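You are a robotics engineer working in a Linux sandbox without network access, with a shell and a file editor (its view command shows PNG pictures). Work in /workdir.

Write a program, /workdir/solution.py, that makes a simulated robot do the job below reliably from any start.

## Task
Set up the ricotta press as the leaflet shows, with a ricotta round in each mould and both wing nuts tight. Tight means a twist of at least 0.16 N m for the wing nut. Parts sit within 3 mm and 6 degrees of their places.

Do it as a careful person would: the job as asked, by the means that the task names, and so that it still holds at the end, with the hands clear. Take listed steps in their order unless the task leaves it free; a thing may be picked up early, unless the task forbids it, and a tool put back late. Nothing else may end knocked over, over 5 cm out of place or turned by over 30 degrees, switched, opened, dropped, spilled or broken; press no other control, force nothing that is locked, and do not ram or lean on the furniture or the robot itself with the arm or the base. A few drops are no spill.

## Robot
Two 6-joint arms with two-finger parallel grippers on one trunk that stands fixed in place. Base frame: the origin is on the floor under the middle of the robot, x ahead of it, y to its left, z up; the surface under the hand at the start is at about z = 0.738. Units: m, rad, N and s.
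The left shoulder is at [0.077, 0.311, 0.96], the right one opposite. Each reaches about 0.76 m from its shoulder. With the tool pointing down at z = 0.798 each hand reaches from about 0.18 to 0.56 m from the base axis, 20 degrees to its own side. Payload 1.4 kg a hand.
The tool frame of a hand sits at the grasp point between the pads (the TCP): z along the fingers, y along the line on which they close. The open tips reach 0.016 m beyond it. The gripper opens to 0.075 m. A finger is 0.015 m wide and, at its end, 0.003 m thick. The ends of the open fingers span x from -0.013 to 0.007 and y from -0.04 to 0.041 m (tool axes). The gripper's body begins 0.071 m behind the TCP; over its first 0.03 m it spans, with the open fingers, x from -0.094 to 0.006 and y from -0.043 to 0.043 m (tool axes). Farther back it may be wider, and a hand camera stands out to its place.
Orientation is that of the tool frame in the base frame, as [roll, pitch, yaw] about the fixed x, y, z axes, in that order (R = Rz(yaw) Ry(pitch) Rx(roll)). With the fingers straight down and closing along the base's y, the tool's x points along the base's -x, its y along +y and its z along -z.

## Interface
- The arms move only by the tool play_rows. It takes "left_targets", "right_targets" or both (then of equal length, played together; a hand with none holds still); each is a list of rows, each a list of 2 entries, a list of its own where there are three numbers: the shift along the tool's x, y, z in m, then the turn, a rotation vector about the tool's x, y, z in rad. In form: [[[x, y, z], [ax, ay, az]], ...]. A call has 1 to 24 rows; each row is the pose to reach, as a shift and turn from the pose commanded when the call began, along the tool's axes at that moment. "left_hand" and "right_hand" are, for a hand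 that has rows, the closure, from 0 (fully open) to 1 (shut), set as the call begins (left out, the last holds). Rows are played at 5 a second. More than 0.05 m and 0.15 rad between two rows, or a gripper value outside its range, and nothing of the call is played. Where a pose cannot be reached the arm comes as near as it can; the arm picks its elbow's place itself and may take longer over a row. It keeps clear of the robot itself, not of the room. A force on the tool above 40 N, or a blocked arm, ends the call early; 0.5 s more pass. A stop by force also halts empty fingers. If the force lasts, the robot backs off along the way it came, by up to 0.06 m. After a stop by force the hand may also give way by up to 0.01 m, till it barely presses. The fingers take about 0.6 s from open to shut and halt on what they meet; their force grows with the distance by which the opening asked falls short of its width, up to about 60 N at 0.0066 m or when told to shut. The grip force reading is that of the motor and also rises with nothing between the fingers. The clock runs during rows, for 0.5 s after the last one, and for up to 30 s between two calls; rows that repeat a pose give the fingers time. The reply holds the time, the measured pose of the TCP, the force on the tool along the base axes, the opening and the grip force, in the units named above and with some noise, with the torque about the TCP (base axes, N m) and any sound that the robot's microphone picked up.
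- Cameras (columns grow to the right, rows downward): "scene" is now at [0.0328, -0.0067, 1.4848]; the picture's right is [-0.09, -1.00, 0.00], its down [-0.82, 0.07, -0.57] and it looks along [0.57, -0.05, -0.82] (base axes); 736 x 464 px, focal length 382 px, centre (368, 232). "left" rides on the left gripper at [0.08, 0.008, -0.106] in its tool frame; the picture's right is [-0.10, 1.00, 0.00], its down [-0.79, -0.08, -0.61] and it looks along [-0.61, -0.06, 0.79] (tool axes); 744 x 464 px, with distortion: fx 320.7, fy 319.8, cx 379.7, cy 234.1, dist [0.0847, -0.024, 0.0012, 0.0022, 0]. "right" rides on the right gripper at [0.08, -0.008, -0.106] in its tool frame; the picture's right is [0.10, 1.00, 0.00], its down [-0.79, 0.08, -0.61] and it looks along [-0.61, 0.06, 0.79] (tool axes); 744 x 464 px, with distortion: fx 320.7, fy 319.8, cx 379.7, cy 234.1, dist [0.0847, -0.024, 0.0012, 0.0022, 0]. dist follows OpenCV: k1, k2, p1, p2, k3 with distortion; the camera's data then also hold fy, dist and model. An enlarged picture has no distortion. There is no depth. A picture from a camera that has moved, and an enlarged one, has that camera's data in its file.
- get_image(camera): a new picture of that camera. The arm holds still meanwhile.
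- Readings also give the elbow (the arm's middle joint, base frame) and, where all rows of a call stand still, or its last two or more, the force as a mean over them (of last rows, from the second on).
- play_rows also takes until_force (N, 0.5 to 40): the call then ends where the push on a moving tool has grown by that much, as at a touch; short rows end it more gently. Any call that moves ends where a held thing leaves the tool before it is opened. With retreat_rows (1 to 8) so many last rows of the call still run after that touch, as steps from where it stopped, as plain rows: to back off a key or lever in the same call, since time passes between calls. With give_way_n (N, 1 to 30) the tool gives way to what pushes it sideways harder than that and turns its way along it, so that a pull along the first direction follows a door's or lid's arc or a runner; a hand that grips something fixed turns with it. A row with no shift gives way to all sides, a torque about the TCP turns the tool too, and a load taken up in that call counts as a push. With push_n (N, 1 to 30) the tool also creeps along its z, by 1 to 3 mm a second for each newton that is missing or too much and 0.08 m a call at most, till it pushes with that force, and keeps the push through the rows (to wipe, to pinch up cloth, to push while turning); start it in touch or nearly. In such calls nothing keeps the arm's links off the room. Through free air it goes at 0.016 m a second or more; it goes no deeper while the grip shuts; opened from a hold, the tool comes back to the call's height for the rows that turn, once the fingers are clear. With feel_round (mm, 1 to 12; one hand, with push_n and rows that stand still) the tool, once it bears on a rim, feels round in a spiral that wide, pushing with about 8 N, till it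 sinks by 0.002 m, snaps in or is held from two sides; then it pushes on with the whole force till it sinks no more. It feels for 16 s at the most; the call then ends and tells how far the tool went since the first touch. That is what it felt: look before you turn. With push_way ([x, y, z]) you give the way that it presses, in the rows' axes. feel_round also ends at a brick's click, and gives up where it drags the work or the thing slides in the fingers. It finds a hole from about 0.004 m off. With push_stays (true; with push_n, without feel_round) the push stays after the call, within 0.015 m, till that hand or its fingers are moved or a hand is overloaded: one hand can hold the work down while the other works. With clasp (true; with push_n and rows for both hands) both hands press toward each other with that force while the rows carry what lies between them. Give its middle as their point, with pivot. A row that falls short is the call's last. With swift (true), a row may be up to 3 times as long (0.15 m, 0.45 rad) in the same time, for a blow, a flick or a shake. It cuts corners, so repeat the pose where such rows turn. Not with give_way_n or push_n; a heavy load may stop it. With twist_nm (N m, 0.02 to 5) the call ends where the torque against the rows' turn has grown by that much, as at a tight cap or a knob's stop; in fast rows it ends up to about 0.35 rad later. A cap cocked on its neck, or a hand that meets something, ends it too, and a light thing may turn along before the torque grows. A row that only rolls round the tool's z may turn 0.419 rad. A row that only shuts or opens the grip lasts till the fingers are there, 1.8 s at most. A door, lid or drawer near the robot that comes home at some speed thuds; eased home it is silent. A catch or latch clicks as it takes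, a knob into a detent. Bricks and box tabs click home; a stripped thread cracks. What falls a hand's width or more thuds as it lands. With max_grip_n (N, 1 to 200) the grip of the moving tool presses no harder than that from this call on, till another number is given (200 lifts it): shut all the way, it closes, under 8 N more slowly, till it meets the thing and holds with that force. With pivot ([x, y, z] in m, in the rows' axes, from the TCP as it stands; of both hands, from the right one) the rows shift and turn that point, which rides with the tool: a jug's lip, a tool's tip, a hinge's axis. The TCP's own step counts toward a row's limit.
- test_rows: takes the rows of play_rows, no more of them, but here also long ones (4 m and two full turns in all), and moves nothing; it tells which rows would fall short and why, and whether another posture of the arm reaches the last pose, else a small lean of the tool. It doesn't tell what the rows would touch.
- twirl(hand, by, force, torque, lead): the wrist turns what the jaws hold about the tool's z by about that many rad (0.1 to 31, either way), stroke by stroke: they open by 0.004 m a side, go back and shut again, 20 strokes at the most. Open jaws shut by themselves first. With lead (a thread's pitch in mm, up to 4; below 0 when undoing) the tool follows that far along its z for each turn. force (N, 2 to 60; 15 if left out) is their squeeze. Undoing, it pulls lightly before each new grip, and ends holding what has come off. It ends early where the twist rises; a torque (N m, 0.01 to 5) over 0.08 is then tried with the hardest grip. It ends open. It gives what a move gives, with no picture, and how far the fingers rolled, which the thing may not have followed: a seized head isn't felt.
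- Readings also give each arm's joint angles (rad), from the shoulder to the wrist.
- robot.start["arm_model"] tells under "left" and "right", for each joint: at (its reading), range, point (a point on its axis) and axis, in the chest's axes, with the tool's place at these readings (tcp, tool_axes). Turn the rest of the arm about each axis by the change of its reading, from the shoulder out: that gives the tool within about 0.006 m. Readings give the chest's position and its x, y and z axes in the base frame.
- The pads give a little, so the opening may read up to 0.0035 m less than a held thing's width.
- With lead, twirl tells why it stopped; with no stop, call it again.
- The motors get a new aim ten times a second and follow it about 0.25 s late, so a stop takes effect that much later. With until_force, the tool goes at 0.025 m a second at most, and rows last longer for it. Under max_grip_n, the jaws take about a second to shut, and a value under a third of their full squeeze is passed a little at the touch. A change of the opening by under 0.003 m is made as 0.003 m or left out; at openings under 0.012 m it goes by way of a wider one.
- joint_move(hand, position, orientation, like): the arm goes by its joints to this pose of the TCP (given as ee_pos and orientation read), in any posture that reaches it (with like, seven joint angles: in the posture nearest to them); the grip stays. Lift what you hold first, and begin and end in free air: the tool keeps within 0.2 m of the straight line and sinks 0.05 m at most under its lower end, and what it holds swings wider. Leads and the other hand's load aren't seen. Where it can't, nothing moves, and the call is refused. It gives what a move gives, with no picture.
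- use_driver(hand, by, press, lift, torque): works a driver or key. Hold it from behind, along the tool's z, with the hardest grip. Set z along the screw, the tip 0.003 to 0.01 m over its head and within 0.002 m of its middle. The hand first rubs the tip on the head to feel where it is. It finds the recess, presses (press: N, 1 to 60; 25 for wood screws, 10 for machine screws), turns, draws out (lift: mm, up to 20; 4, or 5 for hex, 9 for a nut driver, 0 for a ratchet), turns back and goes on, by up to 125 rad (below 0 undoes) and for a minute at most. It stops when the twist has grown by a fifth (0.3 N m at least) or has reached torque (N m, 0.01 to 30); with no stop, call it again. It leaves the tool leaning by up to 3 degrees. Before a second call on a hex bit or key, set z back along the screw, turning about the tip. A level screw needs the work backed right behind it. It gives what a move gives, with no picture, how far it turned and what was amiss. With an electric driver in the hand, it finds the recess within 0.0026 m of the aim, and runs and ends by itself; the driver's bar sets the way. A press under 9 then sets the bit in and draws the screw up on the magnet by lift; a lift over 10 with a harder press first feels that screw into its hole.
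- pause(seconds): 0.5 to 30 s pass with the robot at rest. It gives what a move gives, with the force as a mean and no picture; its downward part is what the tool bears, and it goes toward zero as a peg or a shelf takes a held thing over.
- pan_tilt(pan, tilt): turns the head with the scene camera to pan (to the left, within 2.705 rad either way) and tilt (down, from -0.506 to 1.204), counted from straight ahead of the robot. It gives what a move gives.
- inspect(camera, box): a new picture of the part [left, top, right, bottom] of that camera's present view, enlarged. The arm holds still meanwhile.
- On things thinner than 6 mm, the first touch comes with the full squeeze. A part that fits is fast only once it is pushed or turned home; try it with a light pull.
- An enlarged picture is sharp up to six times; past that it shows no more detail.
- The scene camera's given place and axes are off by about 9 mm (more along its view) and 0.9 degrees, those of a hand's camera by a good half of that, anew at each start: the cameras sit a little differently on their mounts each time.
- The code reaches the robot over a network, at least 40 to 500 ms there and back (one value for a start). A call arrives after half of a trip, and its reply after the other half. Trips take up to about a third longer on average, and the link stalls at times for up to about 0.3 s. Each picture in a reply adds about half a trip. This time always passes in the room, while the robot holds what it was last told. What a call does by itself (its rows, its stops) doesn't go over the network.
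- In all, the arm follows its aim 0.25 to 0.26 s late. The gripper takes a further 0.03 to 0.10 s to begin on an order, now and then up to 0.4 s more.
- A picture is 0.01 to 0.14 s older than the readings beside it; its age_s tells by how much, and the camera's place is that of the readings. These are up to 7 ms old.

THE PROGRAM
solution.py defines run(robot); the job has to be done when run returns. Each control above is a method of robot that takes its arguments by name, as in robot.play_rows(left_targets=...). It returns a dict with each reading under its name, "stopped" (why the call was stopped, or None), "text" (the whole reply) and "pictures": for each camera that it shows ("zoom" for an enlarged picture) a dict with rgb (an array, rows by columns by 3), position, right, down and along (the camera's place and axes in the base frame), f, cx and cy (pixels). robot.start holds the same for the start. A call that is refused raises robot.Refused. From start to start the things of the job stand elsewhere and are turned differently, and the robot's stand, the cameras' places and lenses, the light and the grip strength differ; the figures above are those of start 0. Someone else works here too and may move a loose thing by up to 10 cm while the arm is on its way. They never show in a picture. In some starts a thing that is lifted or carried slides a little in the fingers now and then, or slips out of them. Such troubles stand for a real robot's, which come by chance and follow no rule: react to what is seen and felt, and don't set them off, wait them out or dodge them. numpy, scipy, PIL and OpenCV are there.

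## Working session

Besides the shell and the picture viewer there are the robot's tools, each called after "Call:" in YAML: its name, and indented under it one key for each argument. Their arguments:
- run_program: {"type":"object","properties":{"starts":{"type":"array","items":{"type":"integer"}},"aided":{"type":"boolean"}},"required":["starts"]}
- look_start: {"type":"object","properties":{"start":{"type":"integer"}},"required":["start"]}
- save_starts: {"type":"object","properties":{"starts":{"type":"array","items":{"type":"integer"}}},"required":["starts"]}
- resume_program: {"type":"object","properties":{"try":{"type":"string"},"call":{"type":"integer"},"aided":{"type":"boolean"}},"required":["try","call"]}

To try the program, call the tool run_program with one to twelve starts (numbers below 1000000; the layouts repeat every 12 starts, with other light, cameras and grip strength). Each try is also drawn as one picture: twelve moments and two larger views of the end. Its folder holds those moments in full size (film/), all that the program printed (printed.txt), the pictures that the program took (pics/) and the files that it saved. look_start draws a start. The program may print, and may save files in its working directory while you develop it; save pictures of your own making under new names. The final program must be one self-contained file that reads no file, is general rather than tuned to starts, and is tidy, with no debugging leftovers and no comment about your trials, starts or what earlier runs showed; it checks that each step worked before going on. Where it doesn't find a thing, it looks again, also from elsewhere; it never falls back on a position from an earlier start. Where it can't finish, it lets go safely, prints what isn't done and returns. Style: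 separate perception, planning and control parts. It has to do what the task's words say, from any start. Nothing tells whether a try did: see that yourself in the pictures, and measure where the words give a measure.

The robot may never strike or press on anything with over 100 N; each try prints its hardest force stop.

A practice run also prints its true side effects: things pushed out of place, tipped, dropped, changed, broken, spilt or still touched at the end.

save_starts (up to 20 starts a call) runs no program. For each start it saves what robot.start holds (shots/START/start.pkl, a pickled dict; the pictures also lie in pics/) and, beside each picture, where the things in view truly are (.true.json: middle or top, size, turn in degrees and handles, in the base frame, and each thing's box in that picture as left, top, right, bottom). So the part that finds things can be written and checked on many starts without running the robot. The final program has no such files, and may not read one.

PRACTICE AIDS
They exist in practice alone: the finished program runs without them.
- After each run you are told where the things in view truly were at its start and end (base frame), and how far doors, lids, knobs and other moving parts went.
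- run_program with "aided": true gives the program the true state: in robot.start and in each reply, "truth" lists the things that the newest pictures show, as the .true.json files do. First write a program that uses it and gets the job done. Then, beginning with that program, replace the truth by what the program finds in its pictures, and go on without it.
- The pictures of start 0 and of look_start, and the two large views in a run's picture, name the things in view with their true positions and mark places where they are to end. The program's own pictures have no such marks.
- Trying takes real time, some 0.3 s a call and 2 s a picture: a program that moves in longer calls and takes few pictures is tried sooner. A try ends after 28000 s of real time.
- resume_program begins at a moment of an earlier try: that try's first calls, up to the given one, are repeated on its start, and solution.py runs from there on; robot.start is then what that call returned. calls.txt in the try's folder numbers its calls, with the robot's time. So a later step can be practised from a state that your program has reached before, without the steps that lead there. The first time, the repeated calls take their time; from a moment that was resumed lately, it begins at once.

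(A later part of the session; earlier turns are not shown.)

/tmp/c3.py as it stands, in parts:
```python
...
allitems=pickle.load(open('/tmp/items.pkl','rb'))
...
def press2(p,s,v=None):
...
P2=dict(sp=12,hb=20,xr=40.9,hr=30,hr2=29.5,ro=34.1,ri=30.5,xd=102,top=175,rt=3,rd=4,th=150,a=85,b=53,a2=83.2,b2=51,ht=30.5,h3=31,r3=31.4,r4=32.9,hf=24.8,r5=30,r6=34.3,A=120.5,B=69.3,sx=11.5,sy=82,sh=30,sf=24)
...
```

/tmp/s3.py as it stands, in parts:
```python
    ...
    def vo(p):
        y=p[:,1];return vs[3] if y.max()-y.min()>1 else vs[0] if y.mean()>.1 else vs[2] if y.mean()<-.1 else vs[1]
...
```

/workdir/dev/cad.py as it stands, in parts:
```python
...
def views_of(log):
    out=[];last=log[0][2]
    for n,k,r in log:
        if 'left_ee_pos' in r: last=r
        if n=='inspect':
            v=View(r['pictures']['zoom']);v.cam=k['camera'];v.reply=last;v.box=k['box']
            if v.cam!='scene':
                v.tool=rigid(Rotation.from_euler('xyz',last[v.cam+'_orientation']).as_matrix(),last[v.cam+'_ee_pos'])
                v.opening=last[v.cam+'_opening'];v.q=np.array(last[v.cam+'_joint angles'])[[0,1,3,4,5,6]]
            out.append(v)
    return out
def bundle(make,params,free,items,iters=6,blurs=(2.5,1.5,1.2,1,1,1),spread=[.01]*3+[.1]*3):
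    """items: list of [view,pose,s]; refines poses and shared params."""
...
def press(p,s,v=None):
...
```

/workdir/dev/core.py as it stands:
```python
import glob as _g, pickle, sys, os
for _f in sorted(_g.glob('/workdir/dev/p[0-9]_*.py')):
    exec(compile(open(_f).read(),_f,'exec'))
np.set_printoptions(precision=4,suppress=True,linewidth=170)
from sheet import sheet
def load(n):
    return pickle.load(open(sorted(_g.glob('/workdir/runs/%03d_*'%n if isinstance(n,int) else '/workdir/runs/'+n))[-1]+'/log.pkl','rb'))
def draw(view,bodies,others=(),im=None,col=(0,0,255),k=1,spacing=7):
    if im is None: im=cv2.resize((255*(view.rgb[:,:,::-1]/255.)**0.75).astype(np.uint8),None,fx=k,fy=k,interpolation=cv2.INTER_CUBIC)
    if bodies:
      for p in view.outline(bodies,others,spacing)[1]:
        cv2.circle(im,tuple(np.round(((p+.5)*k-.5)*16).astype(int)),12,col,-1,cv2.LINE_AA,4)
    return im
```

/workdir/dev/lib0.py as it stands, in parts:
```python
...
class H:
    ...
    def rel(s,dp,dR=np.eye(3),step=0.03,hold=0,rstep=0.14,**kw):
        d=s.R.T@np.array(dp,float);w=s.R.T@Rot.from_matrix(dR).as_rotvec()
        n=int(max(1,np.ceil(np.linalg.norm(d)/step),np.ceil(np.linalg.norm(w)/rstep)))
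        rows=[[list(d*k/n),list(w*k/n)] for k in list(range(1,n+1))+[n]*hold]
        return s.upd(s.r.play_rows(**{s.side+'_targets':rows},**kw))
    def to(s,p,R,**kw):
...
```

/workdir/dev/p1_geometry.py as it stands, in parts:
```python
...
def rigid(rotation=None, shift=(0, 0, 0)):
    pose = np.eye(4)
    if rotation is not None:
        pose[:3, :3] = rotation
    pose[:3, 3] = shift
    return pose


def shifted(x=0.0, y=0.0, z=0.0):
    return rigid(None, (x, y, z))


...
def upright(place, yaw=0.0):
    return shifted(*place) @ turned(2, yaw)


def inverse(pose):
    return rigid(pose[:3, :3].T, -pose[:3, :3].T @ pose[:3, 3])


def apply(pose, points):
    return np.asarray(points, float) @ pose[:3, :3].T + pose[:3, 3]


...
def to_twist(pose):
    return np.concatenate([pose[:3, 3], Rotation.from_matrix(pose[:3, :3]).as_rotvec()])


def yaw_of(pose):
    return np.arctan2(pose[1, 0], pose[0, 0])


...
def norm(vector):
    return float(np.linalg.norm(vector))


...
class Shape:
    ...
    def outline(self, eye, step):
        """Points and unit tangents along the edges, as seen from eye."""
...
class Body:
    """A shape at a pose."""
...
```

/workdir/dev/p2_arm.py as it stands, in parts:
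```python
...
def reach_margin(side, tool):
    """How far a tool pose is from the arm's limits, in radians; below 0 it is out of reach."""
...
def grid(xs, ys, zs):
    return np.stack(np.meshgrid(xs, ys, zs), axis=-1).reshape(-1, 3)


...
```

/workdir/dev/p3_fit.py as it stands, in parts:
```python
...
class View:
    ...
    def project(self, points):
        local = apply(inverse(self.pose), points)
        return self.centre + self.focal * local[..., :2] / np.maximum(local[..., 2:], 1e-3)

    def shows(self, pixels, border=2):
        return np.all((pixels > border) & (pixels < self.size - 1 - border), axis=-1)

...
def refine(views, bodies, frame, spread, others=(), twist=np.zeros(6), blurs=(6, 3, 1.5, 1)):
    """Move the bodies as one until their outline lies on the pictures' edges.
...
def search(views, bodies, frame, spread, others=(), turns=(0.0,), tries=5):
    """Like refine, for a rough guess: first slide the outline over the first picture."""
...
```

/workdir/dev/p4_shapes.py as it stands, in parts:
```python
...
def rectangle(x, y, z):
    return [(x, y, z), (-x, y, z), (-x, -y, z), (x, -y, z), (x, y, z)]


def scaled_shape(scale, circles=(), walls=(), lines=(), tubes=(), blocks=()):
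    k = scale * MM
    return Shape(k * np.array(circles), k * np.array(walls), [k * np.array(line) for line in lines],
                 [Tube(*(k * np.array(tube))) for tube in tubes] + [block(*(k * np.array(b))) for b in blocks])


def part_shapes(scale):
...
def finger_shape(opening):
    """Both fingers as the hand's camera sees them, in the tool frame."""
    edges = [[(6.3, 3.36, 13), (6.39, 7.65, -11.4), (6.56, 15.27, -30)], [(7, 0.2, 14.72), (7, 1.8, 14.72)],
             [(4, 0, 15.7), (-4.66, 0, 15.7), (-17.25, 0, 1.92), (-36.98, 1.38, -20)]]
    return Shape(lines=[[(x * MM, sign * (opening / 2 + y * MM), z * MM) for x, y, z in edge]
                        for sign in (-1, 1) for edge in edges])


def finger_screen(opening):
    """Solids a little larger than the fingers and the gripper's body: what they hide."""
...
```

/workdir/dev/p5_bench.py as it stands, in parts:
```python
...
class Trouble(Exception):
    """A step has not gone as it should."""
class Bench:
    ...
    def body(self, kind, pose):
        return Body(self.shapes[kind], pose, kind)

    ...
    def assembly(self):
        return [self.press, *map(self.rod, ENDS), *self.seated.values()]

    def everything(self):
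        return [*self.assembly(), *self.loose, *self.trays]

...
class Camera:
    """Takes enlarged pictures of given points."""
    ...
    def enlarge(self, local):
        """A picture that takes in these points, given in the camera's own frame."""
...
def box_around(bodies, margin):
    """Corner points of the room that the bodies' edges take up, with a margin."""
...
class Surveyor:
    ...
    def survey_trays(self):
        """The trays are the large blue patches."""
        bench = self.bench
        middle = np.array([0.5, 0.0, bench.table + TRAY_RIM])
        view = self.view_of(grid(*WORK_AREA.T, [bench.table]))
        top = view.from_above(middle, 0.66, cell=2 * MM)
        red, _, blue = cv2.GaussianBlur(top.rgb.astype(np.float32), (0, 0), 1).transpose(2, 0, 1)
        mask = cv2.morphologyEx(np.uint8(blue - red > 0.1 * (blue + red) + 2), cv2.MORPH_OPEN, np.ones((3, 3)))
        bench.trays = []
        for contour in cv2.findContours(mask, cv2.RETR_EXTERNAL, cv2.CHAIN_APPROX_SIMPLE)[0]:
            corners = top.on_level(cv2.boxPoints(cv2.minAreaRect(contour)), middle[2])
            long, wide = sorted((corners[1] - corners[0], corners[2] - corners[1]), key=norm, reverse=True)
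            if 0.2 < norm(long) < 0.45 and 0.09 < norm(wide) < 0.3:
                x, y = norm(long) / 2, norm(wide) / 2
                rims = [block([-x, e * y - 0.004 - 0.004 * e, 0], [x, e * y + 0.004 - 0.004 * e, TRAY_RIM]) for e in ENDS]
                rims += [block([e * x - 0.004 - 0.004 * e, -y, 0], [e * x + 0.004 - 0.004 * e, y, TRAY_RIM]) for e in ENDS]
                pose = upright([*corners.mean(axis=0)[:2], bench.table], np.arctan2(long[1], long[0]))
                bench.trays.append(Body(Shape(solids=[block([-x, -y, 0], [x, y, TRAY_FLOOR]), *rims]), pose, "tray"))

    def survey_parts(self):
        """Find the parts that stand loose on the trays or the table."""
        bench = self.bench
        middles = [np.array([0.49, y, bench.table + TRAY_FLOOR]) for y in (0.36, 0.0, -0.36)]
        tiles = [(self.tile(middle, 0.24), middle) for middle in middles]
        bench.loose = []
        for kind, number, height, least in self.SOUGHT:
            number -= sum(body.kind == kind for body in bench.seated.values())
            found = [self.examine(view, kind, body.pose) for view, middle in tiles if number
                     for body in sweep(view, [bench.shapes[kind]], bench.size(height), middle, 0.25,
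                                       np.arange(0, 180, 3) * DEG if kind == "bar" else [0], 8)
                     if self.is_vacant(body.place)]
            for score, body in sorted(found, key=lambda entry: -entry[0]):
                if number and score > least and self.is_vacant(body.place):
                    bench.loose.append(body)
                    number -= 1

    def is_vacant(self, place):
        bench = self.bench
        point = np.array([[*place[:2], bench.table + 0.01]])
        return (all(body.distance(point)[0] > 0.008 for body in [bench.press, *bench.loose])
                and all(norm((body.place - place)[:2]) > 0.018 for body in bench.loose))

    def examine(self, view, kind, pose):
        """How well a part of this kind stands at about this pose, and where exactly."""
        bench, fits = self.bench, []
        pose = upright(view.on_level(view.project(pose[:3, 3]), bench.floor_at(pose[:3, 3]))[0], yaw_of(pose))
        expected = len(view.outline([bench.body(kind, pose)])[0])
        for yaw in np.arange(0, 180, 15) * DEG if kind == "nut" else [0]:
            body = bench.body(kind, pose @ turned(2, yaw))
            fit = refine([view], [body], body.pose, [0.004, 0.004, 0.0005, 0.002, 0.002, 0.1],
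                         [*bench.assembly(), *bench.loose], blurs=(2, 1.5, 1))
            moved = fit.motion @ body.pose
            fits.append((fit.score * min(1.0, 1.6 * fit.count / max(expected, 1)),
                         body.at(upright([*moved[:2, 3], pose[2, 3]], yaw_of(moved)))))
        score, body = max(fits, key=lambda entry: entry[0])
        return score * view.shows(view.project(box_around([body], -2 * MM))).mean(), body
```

View /tmp/a.png

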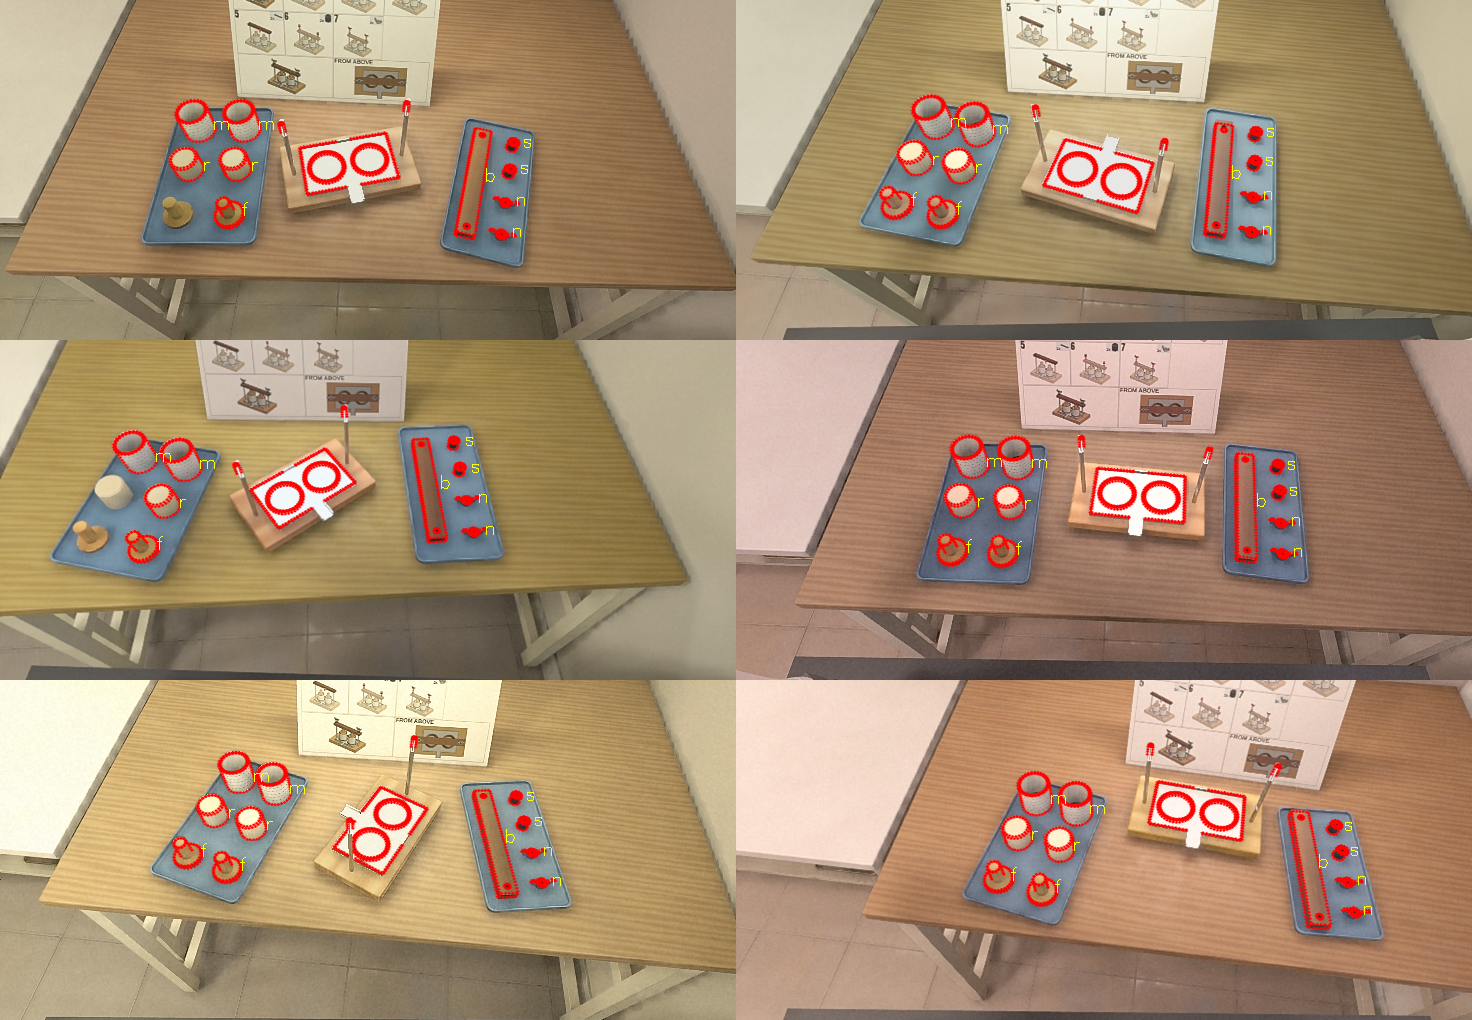

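```bash
cd /workdir/dev && python - <<'EOF'
s=open('p5_bench.py').read()
s=s.replace('''        mask = cv2.morphologyEx(np.uint8(blue - red > 0.1 * (blue + red) + 2), cv2.MORPH_OPEN, np.ones((3, 3)))
''','''        blueness = (blue - red) / (blue + red + 10)
        middle_rows = blueness[len(blue) * 2 // 5:len(blue) * 3 // 5]
        mask = cv2.morphologyEx(np.uint8(blueness > np.percentile(middle_rows, 92) - 0.1), cv2.MORPH_OPEN, np.ones((3, 3)))
''')
s=s.replace('''        score, body = max(fits, key=lambda entry: entry[0])
        return score * view.shows(view.project(box_around([body], -2 * MM))).mean(), body
''','''        return max(fits, key=lambda entry: entry[0])
''').replace("if self.is_vacant(body.place)]","if self.is_vacant(body.place) and view.shows(view.project(body.place), 30)]")
open('p5_bench.py','w').write(s)
EOF
sed -i 's/^        t=min(\[t for t in truth if NAME.get(t\[.name.\])==o.kind\],key=lambda t:norm(o.place\[:2\]-t\[.centre.\]\[:2\]));/        t=min([t for t in __import__("json").load(open("\/workdir\/shots\/%d\/pics\/000_scene.true.json"%n))["things"]+truth if NAME.get(t["name"])==o.kind],key=lambda t:norm(o.place[:2]-t["centre"][:2]));/' /tmp/s2.py; python /tmp/s2.py
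cat > p6_hand.py <<'EOF'

# ----------------------------------------------------------------------------
# Control: one arm with its gripper
# ----------------------------------------------------------------------------
class Link:
    """The robot's controls, with the newest readings kept at hand."""

    def __init__(self, robot):
        self.robot, self.readings = robot, dict(robot.start)

    def call(self, control, **arguments):
        reply = getattr(self.robot, control)(**arguments)
        self.readings.update(reply)
        return reply


def between(start, goal, share):
    """The pose that lies this share of the way from start to goal."""
    turn = Rotation.from_matrix(goal[:3, :3] @ start[:3, :3].T).as_rotvec()
    return rigid(Rotation.from_rotvec(share * turn).as_matrix() @ start[:3, :3],
                 start[:3, 3] + share * (goal[:3, 3] - start[:3, 3]))


def apart(start, goal):
    """The distance and the angle between two poses."""
    twist = to_twist(inverse(start) @ goal)
    return norm(twist[:3]), norm(twist[3:])


def poses_along(waypoints, step, turn_step, eased=False):
    poses = []
    for start, goal in zip(waypoints, waypoints[1:]):
        distance, angle = apart(start, goal)
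        count = int(max(distance / step, angle / turn_step) * (1.5 if eased else 1)) + 1
        shares = np.arange(1, count + 1) / count
        poses += [between(start, goal, share) for share in (shares ** 2 * (3 - 2 * shares) if eased else shares)]
    return poses


class Hand:
    """Moves one gripper in the bench's frame.

    The readings are off by a shift of the wrist and a turn about it.  The
    hand's camera measures both; doubt is how far they may have drifted since.
    """

    def __init__(self, link, side):
        self.link, self.side = link, side
        self.offset, self.skew = np.zeros(3), np.eye(3)
        self.doubt = np.array([0.018, 3 * DEG])
        self.aim = self.reading
        self.free_lag = np.zeros(6)
        self.held, self.grasp = None, np.eye(4)

    def read(self, name):
        return np.array(self.link.readings[f"{self.side}_{name}"], float)

    @property
    def opening(self):
        return float(self.read("opening"))

    @property
    def reading(self):
        return rigid(Rotation.from_euler("xyz", self.read("orientation")).as_matrix(), self.read("ee_pos"))

    @property
    def pose(self):
        reading = self.reading
        rotation = self.skew @ reading[:3, :3]
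        return rigid(rotation, apply(reading, WRIST_IN_TOOL) + self.offset - rotation @ WRIST_IN_TOOL)

    @property
    def place(self):
        return self.pose[:3, 3]

    def as_read(self, pose):
        rotation = self.skew.T @ pose[:3, :3]
        return rigid(rotation, apply(pose, WRIST_IN_TOOL) - self.offset - rotation @ WRIST_IN_TOOL)

    def seen_at(self, pose):
        reading = self.reading
        self.skew = pose[:3, :3] @ reading[:3, :3].T
        self.offset = apply(pose, WRIST_IN_TOOL) - apply(reading, WRIST_IN_TOOL)

    def carried(self, tool=None):
        """The held part where it is now, or where it would be with the tool at another pose."""
        return self.held.at((self.pose if tool is None else tool) @ self.grasp)

    def margin(self, pose):
        return reach_margin(self.side, self.as_read(pose))

    def play(self, poses, hold=1, **options):
        """Shift the arm's aim as the tool would go from its present pose through these poses."""
        start, was = self.reading, np.eye(4)
        steps = [inverse(start) @ self.as_read(pose) for pose in poses]
        steps += steps[-1:] * hold
        for first in range(0, len(steps), 24):
            chunk = [inverse(was) @ step for step in steps[first:first + 24]]
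            rows = [[twist[:3].tolist(), twist[3:].tolist()] for twist in map(to_twist, chunk)]
            reply = self.link.call("play_rows", **{f"{self.side}_targets": rows}, **options)
            was, self.aim = was @ chunk[-1], self.aim @ chunk[-1]
            if reply["stopped"]:
                self.aim = rigid(Rotation.from_rotvec(self.free_lag[3:]).as_matrix() @ self.reading[:3, :3],
                                 self.reading[:3, 3] + self.free_lag[:3])
                break
        distance, angle = apart(start, self.reading)
        growth = np.array([0.04 * distance + 0.002 * angle, 0.08 * distance + 0.02 * angle])
        self.doubt = np.maximum(self.doubt, np.minimum(self.doubt + growth, [0.008, 1.5 * DEG]))
        return reply["stopped"]

    def go(self, waypoints, step=0.03):
        """Move through free air."""
        stopped = self.play(poses_along([self.pose, *waypoints], step, 0.14, eased=True))
        if stopped:
            raise Trouble(f"the {self.side} arm was stopped: {stopped}")

    def settle(self, goal, tolerance=MM, tries=6, step=0.012):
        """Go to a pose and take up what sag and friction leave over."""
        for _ in range(tries):
            distance, angle = apart(self.pose, goal)
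            if distance < tolerance and angle < 12 * tolerance:
                break
            self.go([goal], step)
        self.note_free()
        return apart(self.pose, goal)[0]

    def lag(self):
        reading = self.reading
        turn = Rotation.from_matrix(self.aim[:3, :3] @ reading[:3, :3].T).as_rotvec()
        return np.concatenate([self.aim[:3, 3] - reading[:3, 3], turn])

    def note_free(self):
        self.free_lag = self.lag()

    @property
    def strain(self):
        """How far the aim has run ahead of the tool since it last hung free: a shift and a turn."""
        return self.lag() - self.free_lag

    def nudge(self, shift, turn=(0, 0, 0), step=0.006, **options):
        pose = self.pose
        goal = rigid(Rotation.from_rotvec(turn).as_matrix() @ pose[:3, :3], pose[:3, 3] + shift)
        return self.play(poses_along([pose, goal], step, 0.1), **options)

    def relax(self):
        """Take the strain out of the arm."""
        strain = self.strain
        self.nudge(-strain[:3], -strain[3:])

    def open_to(self, width):
        self.play([self.pose], **{f"{self.side}_hand": float(np.clip(1 - width / FULL_OPENING, 0, 1))})

    def shut(self, force):
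        """Close the fingers with this force and tell how far apart they came to rest."""
        for _ in range(5):
            before = self.opening
            self.play([self.pose], hold=3, max_grip_n=force, **{f"{self.side}_hand": 1.0})
            if abs(self.opening - before) < 0.4 * MM:
                break
        return self.opening


# ----------------------------------------------------------------------------
# Perception: the camera on a hand
# ----------------------------------------------------------------------------
class Eye:
    """Tells where a hand is among the things on the bench, and how it holds a part."""

    def __init__(self, hand, bench, picture):
        self.hand, self.bench = hand, bench
        self.camera = Camera(hand.link, hand.side, picture)
        self.mount = inverse(hand.reading) @ self.camera.wide.pose
        self.correction = np.eye(4)

    def pose_for(self, tool):
        return tool @ self.correction @ self.mount

    def view_of(self, points):
        hand = self.hand
        view = self.camera.enlarge(apply(inverse(self.pose_for(hand.pose)), points))
        view.pose = hand.pose @ self.correction @ inverse(hand.reading) @ view.pose
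        view.screens = [Body(finger_screen(hand.opening), hand.pose)]
        return view

    def calibrate(self):
        """Find how the camera sits on its mount from the picture of the open fingers."""
        tool = self.hand.pose
        fingers = Body(finger_shape(self.hand.opening), tool)
        view = self.view_of(apply(tool, grid([0.007], [-0.055, 0.055], [0.03, -0.025])))
        view.screens, fits = [], []
        for depth in (-0.014, 0.0, 0.014):
            guess = rigid(None, depth * view.pose[:3, 2])
            rough = search([view], [fingers.at(guess @ tool)], view.pose, [0.003, 0.003, 0.008, 0.007, 0.007, 0.007])
            fits.append(refine([view], [fingers], view.pose, [0.003, 0.003, 0.009, 0.007, 0.007, 0.007],
                               twist=to_twist(inverse(view.pose) @ rough.motion @ guess @ view.pose),
                               blurs=(6, 4, 3, 2, 1.5, 1)))
        fit = max(fits, key=lambda each: each.merit)
        if fit.score > 0.6:
            self.correction = inverse(tool) @ inverse(fit.motion) @ tool @ self.correction
        return fit.score > 0.6

    def locate(self, view, bodies, least=0.3):
        """Correct the hand's pose so that these bodies appear where the picture has them."""
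        hand = self.hand
        frame = rigid(None, hand.place)
        others = [body for body in self.bench.everything() if body.kind != "rod" and body not in bodies]
        spread = np.repeat(hand.doubt + [MM, 0.3 * DEG], 3)
        turns = np.array([0, -1, 1] if spread[5] > 0.03 else [0]) * spread[5]
        fit = search([view], bodies, frame, spread, others + ([hand.carried()] if hand.held else []), turns)
        if fit.score < least or fit.count < 25:
            return False
        self.shift(view, inverse(fit.motion))
        hand.doubt = np.minimum(hand.doubt, [1.5 * MM, 0.7 * DEG])
        return True

    def shift(self, view, motion):
        self.hand.seen_at(motion @ self.hand.pose)
        view.pose = motion @ view.pose
        view.screens = [body.at(motion @ body.pose) for body in view.screens]

    def pinpoint(self, view, body, spread, others=()):
        """Where an upright body is, if it may have slid and turned by about spread; and how sure that is."""
        turn = spread / 0.03 if body.kind == "bar" else spread / 0.01 if body.kind == "nut" else 1e-4
        others = [*others, *([self.hand.carried()] if self.hand.held else [])]
        fit = search([view], [body], body.pose, [spread, spread, 0.7 * MM, 0.004, 0.004, turn], others)
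        pose = fit.motion @ body.pose
        return upright(pose[:3, 3], yaw_of(pose)), fit.score

    def weigh_up_grasp(self, view, spread):
        """Correct how the held part lies in the fingers and tell how well it is seen there."""
        hand = self.hand
        part = hand.carried()
        fit = search([view], [part], hand.pose, spread * np.array([1, 0.4, 1, 10, 25, 10]),
                     [body for body in self.bench.everything() if body.kind != "tray"])
        if fit.score > 0.3:
            hand.grasp = inverse(hand.pose) @ fit.motion @ part.pose
        return fit.score
EOF
```

```text
0 11 2 mean [18.  3.] dev [5 6 4 5 4 3 5 6 6 6 5 3 4] [ 0. -0. -0.] dz -1 3.2s
1 10 2 mean [-0.  9.] dev [7 9 5 8 6 5 6 6 7 8 6 6] [1. 1. 1.] dz -22 3.6s
2 11 2 mean [ 8. -2.] dev [6 9 6 8 6 7 8 8 8 9 9 7 5] [-0. -2. -1.] dz -21 3.3s
3 11 2 mean [22. -1.] dev [11  9  7  6 10  6  4 55 20 12 14  5 13] [0. 0. 1.] dz -9 3.3s
4 9 2 mean [ 6. -3.] dev [18 14 13 10 14 13 12 12 12 13 13] [-2. -2. -3.] dz 8 3.1s
5 11 2 mean [14.  1.] dev [3 3 1 1 2 1 2 4 2 2 1 2 3] [0. 0. 2.] dz -2 3.2s
6 11 2 mean [  5. -10.] dev [ 7 10  7  9  8  8 10 10 10 11 10  9  7] [-0. -2. -1.] dz -36 3.1s
7 11 2 mean [ 3. -9.] dev [ 9 11 11  8  8  9 12 13 13 13 13  9 10] [1. 1. 0.] dz -31 3.7s
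8 11 2 mean [16. -8.] dev [ 8  6  6  8  7  6  8 10  9  9  9  6  8] [ 1. -1.  0.] dz -7 3.2s
9 11 2 mean [27. -9.] dev [11 13  8 10  7  8  9 13 60  7  8  7  8] [-1. -3. -1.] dz -22 3.3s
10 11 2 mean [7. 8.] dev [5 7 3 5 4 4 5 6 7 6 6 4 4] [ 0. -1.  1.] dz -9 3.8s
11 11 2 mean [ 6. -8.] dev [4 3 2 4 3 4 4 4 4 4 4 4 1] [-1. -1. -1.] dz -7 3.4s
```

```bash
cd /workdir/dev && python - <<'EOF'
s=open('/tmp/s2.py').read()
s=s.split("    tp=[t for t in truth")[0]
s+='''    tp=[t for t in truth if t['name']=='press base'][0];st=tp['size'][0]/.24
    out={}
    for o in b.loose+[b.press]:
        v=vo(o.place[None]+[[0,0,0]]) if o.kind!='press' else vs[1]
        v=vs[1] if o.kind=='press' else vs[0] if o.place[1]>b.press.place[1] else vs[2]
        grp=[o] if o.kind!='press' else b.assembly()
        f=refine([v],grp,o.pose,[.03,.03,.04,.01,.01,.03],blurs=(2,2,1.5,1.5,1,1,1));z=(f.motion@o.pose)[2,3]
        out.setdefault(o.kind,[]).append((b.scale*(S.eye[2]-o.place[2])/(S.eye[2]-z)/st-1)*100)
        if n in(1,4) and o.kind in('follower','round'): print('     ',o.kind,S.examine(v,o.kind,o.pose)[0],f.score)
    print(n,'%.1f'%((b.scale/st-1)*100),{k:np.round(x,1).tolist() for k,x in out.items() if k not in('nut','spacer')},'table %.0f'%((b.table-tp['foot_top_z'][0])*1e3))
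'''
open('/tmp/s3.py','w').write(s)
EOF
python /tmp/s3.py
```

```text
0 -0.5 {'mould': [1.0, 1.0], 'round': [0.8, 0.9], 'bar': [0.2], 'follower': [1.9, 2.1], 'press': [-0.5]} table 3
      round 0.5944288789879997 0.7979882443505366
      round 0.5867307833778161 0.782853912615576
      follower 0.44569142174774806 0.6465127770214234
1 -2.8 {'mould': [-0.1, -0.1], 'round': [0.1, 0.1], 'bar': [-2.2], 'follower': [1.2], 'press': [-1.6]} table 0
2 -2.1 {'mould': [0.7, 0.7], 'round': [0.7, 0.8], 'bar': [-0.2], 'follower': [1.9, 2.0], 'press': [-1.7]} table -5
3 -1.1 {'mould': [1.5, 1.7], 'round': [1.6, 1.6], 'bar': [0.1], 'follower': [2.3, 2.6], 'press': [-0.1]} table -1
      round 0.5032987602512167 0.7595031637919937
      follower 0.38692666194061287 0.6243876658701001
4 2.1 {'mould': [5.5, 5.2], 'round': [5.5], 'bar': [2.8], 'follower': [6.5], 'press': [3.1]} table -7
5 -1.5 {'mould': [-0.7, -0.7], 'round': [-0.6, -0.7], 'bar': [-1.6], 'follower': [0.2, 0.1], 'press': [-1.9]} table 9
6 -5.3 {'mould': [-2.6, -2.6], 'round': [-2.3, -2.5], 'bar': [-3.1], 'follower': [-1.1, -0.8], 'press': [-4.8]} table 6
7 -5.1 {'mould': [-2.7, -2.7], 'round': [-2.7, -2.4], 'bar': [-2.3], 'follower': [-1.3, -1.1], 'press': [-3.6]} table 9
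8 -0.1 {'mould': [1.5, 1.7], 'round': [1.8, 1.6], 'bar': [1.5], 'follower': [2.9, 3.0], 'press': [0.8]} table -6
9 -1.7 {'mould': [0.7, 0.7], 'round': [0.8, 0.7], 'bar': [0.4], 'follower': [1.7, 1.9], 'press': [-0.6]} table -9
10 -2.3 {'mould': [-0.1, -0.1], 'round': [-0.1, -0.0], 'bar': [-1.0], 'follower': [1.1, 1.1], 'press': [-1.6]} table 9
11 -1.2 {'mould': [-0.2, -0.2], 'round': [0.2, 0.0], 'bar': [-1.1], 'follower': [1.2, 0.9], 'press': [-1.4]} table 2
```

```bash
cd /workdir && python - <<'EOF'
import json,numpy as np
np.set_printoptions(precision=2,suppress=True,linewidth=170)
D={}
for n in range(12):
    th=json.load(open('shots/%d/pics/000_scene.true.json'%n))['things']
    s=[t for t in th if t['name']=='press base'][0]['size'][0]/.24
    for t in th: D.setdefault(t['name'],{})[n]=np.array(t['size'])*1e3/s
for k,v in D.items():
    a=np.array(list(v.values()));print(k,len(a),a.mean(0),a.std(0))
EOF
cd runs/005_start3/pics; python -c "
import cv2,numpy as np
a=cv2.imread('105_zoom.png');b=cv2.imread('004_zoom.png')
cv2.imwrite('/tmp/a.png',(255*(np.hstack([a[:460],b[:460]])/255.)**.6).astype(np.uint8))"
```

```text
press base 12 [240.   149.98 174.61] [0.   0.35 0.4 ]
cheese mould 12 [57.94 57.94 59.96] [0.26 0.26 0.34]
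ricotta round 12 [49.01 49.01 43.84] [0.35 0.35 0.27]
wooden follower 12 [50.32 50.32 49.99] [0.26 0.26 0.33]
rod spacer 12 [19.93 19.93 19.93] [0.28 0.28 0.28]
pressing bar 12 [232.05  32.09  16.04] [0.49 0.3  0.21]
wing nut 12 [43.84 17.99 21.96] [0.27 0.23 0.27]
press bar tray 12 [144.8  295.29  11.78] [ 9.1  18.38  1.06]
curd tray 12 [194.55 292.17  11.46] [14.06 14.45  0.89]
leaflet 1 [428.94 197.11 270.64] [0. 0. 0.]
```

View /tmp/a.png

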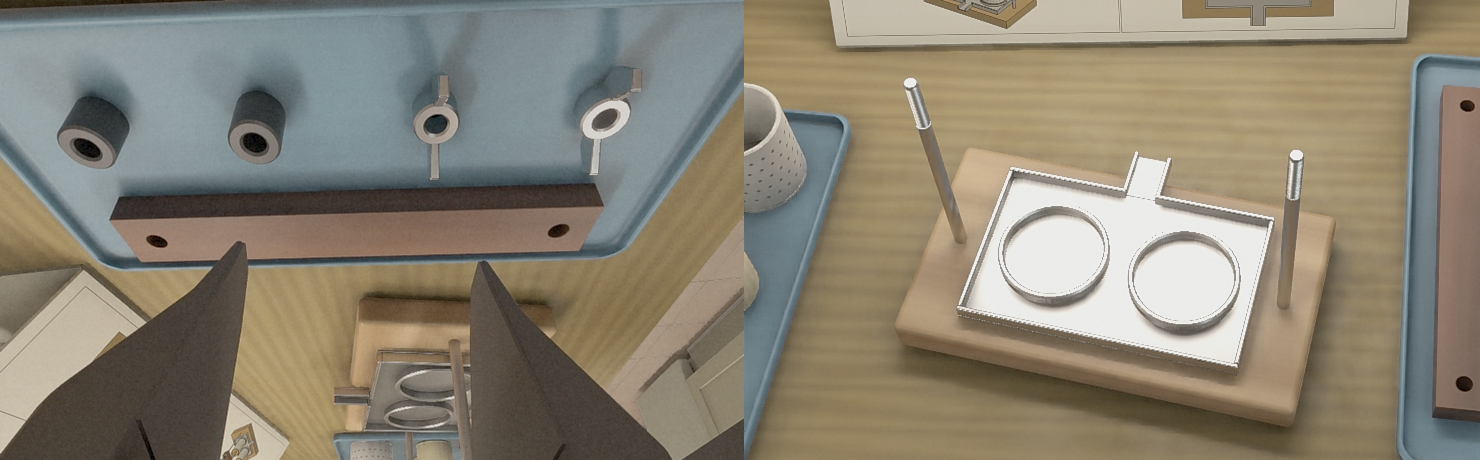

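```bash
cd /workdir/dev && cat > /tmp/b.py <<'EOF'
import sys; sys.path.insert(0,'/workdir/dev')
from cad import *
import json,io,contextlib
def bar(p,s,v=None):
    return scaled_shape(s,[(e*p['x'],16,p['r']) for e in(-1,1)],lines=[rectangle(116,p['w'],p['z0']),rectangle(116,p['w'],16)],blocks=[((-115.8,-15.7,.3),(115.8,15.7,15.8))])
P=dict(x=101,r=4.8,w=16,z0=0)
items=[]
def add(v,n,sp):
    th=json.load(open('/workdir/shots/%d/pics/000_scene.true.json'%n))['things'];s=th[0]['size'][0]/.24
    t=[t for t in th if t['name']=='pressing bar'][0];F=upright([*t['centre'][:2],t['foot_top_z'][0]],t['yaw']*DEG)
    if v.cam!='scene': v.screens=[Body(finger_screen(v.opening),v.tool)]
    f=search([v],[Body(bar(P,s),F)],F,sp);f=refine([v],[Body(bar(P,s),f.motion@F)],f.motion@F,sp) if 0 else f
    if f.score>.45: items.append([v,f.motion@F,s])
for n in range(12): add([v for v in views_of(load('009_start%d'%n)) if v.cam=='scene'][2],n,[.015]*3+[.02]*3)
vs=views_of(load('005_start3'))
add(vs[2],3,[.015]*3+[.02]*3)
with contextlib.redirect_stdout(io.StringIO()) as o: bundle(bar,P,'x r w z0'.split(),items,blurs=(2,1.5,1,1,1,1,1))
print(len(items),o.getvalue().splitlines()[-1])
items=[]
for v in [v for v in vs if v.cam=='right' and v.box[1]!=140][-3:]: add(v,3,[.008]*3+[.04]*3)
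with contextlib.redirect_stdout(io.StringIO()) as o: bundle(bar,P,'x r w z0'.split(),items,blurs=(4,3,2,1.5,1,1,1,1,1))
print(len(items),o.getvalue().splitlines()[-1])
EOF
python /tmp/b.py
```

```text
13 blur 1 score 0.860 x=100.10 r=4.42 w=15.89 z0=0.68
3 blur 1 score 0.753 x=100.21 r=4.76 w=15.79 z0=0.05
```

```bash
cd /workdir/dev && cat > /tmp/c5.py <<'EOF'
import sys,io,contextlib; sys.path.insert(0,'/workdir/dev')
exec(open('/tmp/c3.py').read().split("for it in allitems: it[0].T")[0])
P2.update(xr=40.85,hr=30.2,hr2=29.9,ro=34,ri=30.55,a=85,rt=3.08,rd=3.9,b=52.8,a2=83.2,b2=50.6,ht=31,h3=31.6,r3=31.35,r4=32.9,hf=25,r5=30,r6=34.27,A=121.5,B=68.5,hb=20.1,sx=11.9,sy=83.7,sh=29,sf=23.6,top=173.2)
items=[]
for v,T,s in allitems[::2]:
    v.T=T;b=Body(press2(P2,s,v),T);f=refine([v],[b],T,[.01]*3+[.1]*3,blurs=(4,3,2,1.5,1,1));T=f.motion@T
    tips=[Body(part_shapes(s)['rod'],T@shifted(e*.102*s,0,.1732*s)) for e in(-1,1)]
    g=[refine([v],[t],t.pose,[1e-4]*6,blurs=(2,)) for t in tips]
    if max(x.score for x in g)>.35 and f.score>.45:
        k=100/102;v.T=rigid(T[:3,:3],v.eye+k*(T[:3,3]-v.eye));items.append([v,v.T,s])
    else: v._slopes=None
print(len(items))
p={k:x*100/102 for k,x in P2.items()}
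with contextlib.redirect_stdout(io.StringIO()) as o: p=bundle(press2,p,'top xr hr hr2 ro ri a rt rd b a2 b2 ht h3 r3 r4 r5 r6 A B hb sx sy sh sf'.split(),items,blurs=(2,1.5,1.5,1.2,1,1,1,.8,.8,.8))
print(o.getvalue().splitlines()[-1],p['hf'])
v,T,s=items[8][:3];print(v.cam)
im=draw(v,[Body(press2(p,s,v),T)],k=2,spacing=9);px=v.outline([Body(press2(p,s,v),T)])[1]*2
lo=np.maximum(px.min(0)-20,0).astype(int);hi=(px.max(0)+20).astype(int)
cv2.imwrite('/tmp/a.png',im[lo[1]:hi[1],lo[0]:hi[0]])
EOF
python /tmp/c5.py
```

```text
25
blur 0.8 score 0.581 top=170.07 xr=40.03 hr=29.25 hr2=29.23 ro=33.07 ri=29.99 a=83.43 rt=3.13 rd=3.88 b=51.89 a2=81.46 b2=49.28 ht=30.32 h3=31.00 r3=30.77 r4=32.22 r5=29.41 r6=33.58 A=119.38 B=67.38 hb=19.38 sx=11.76 sy=82.20 sh=28.30 sf=22.99 24.50980392156863
left
```

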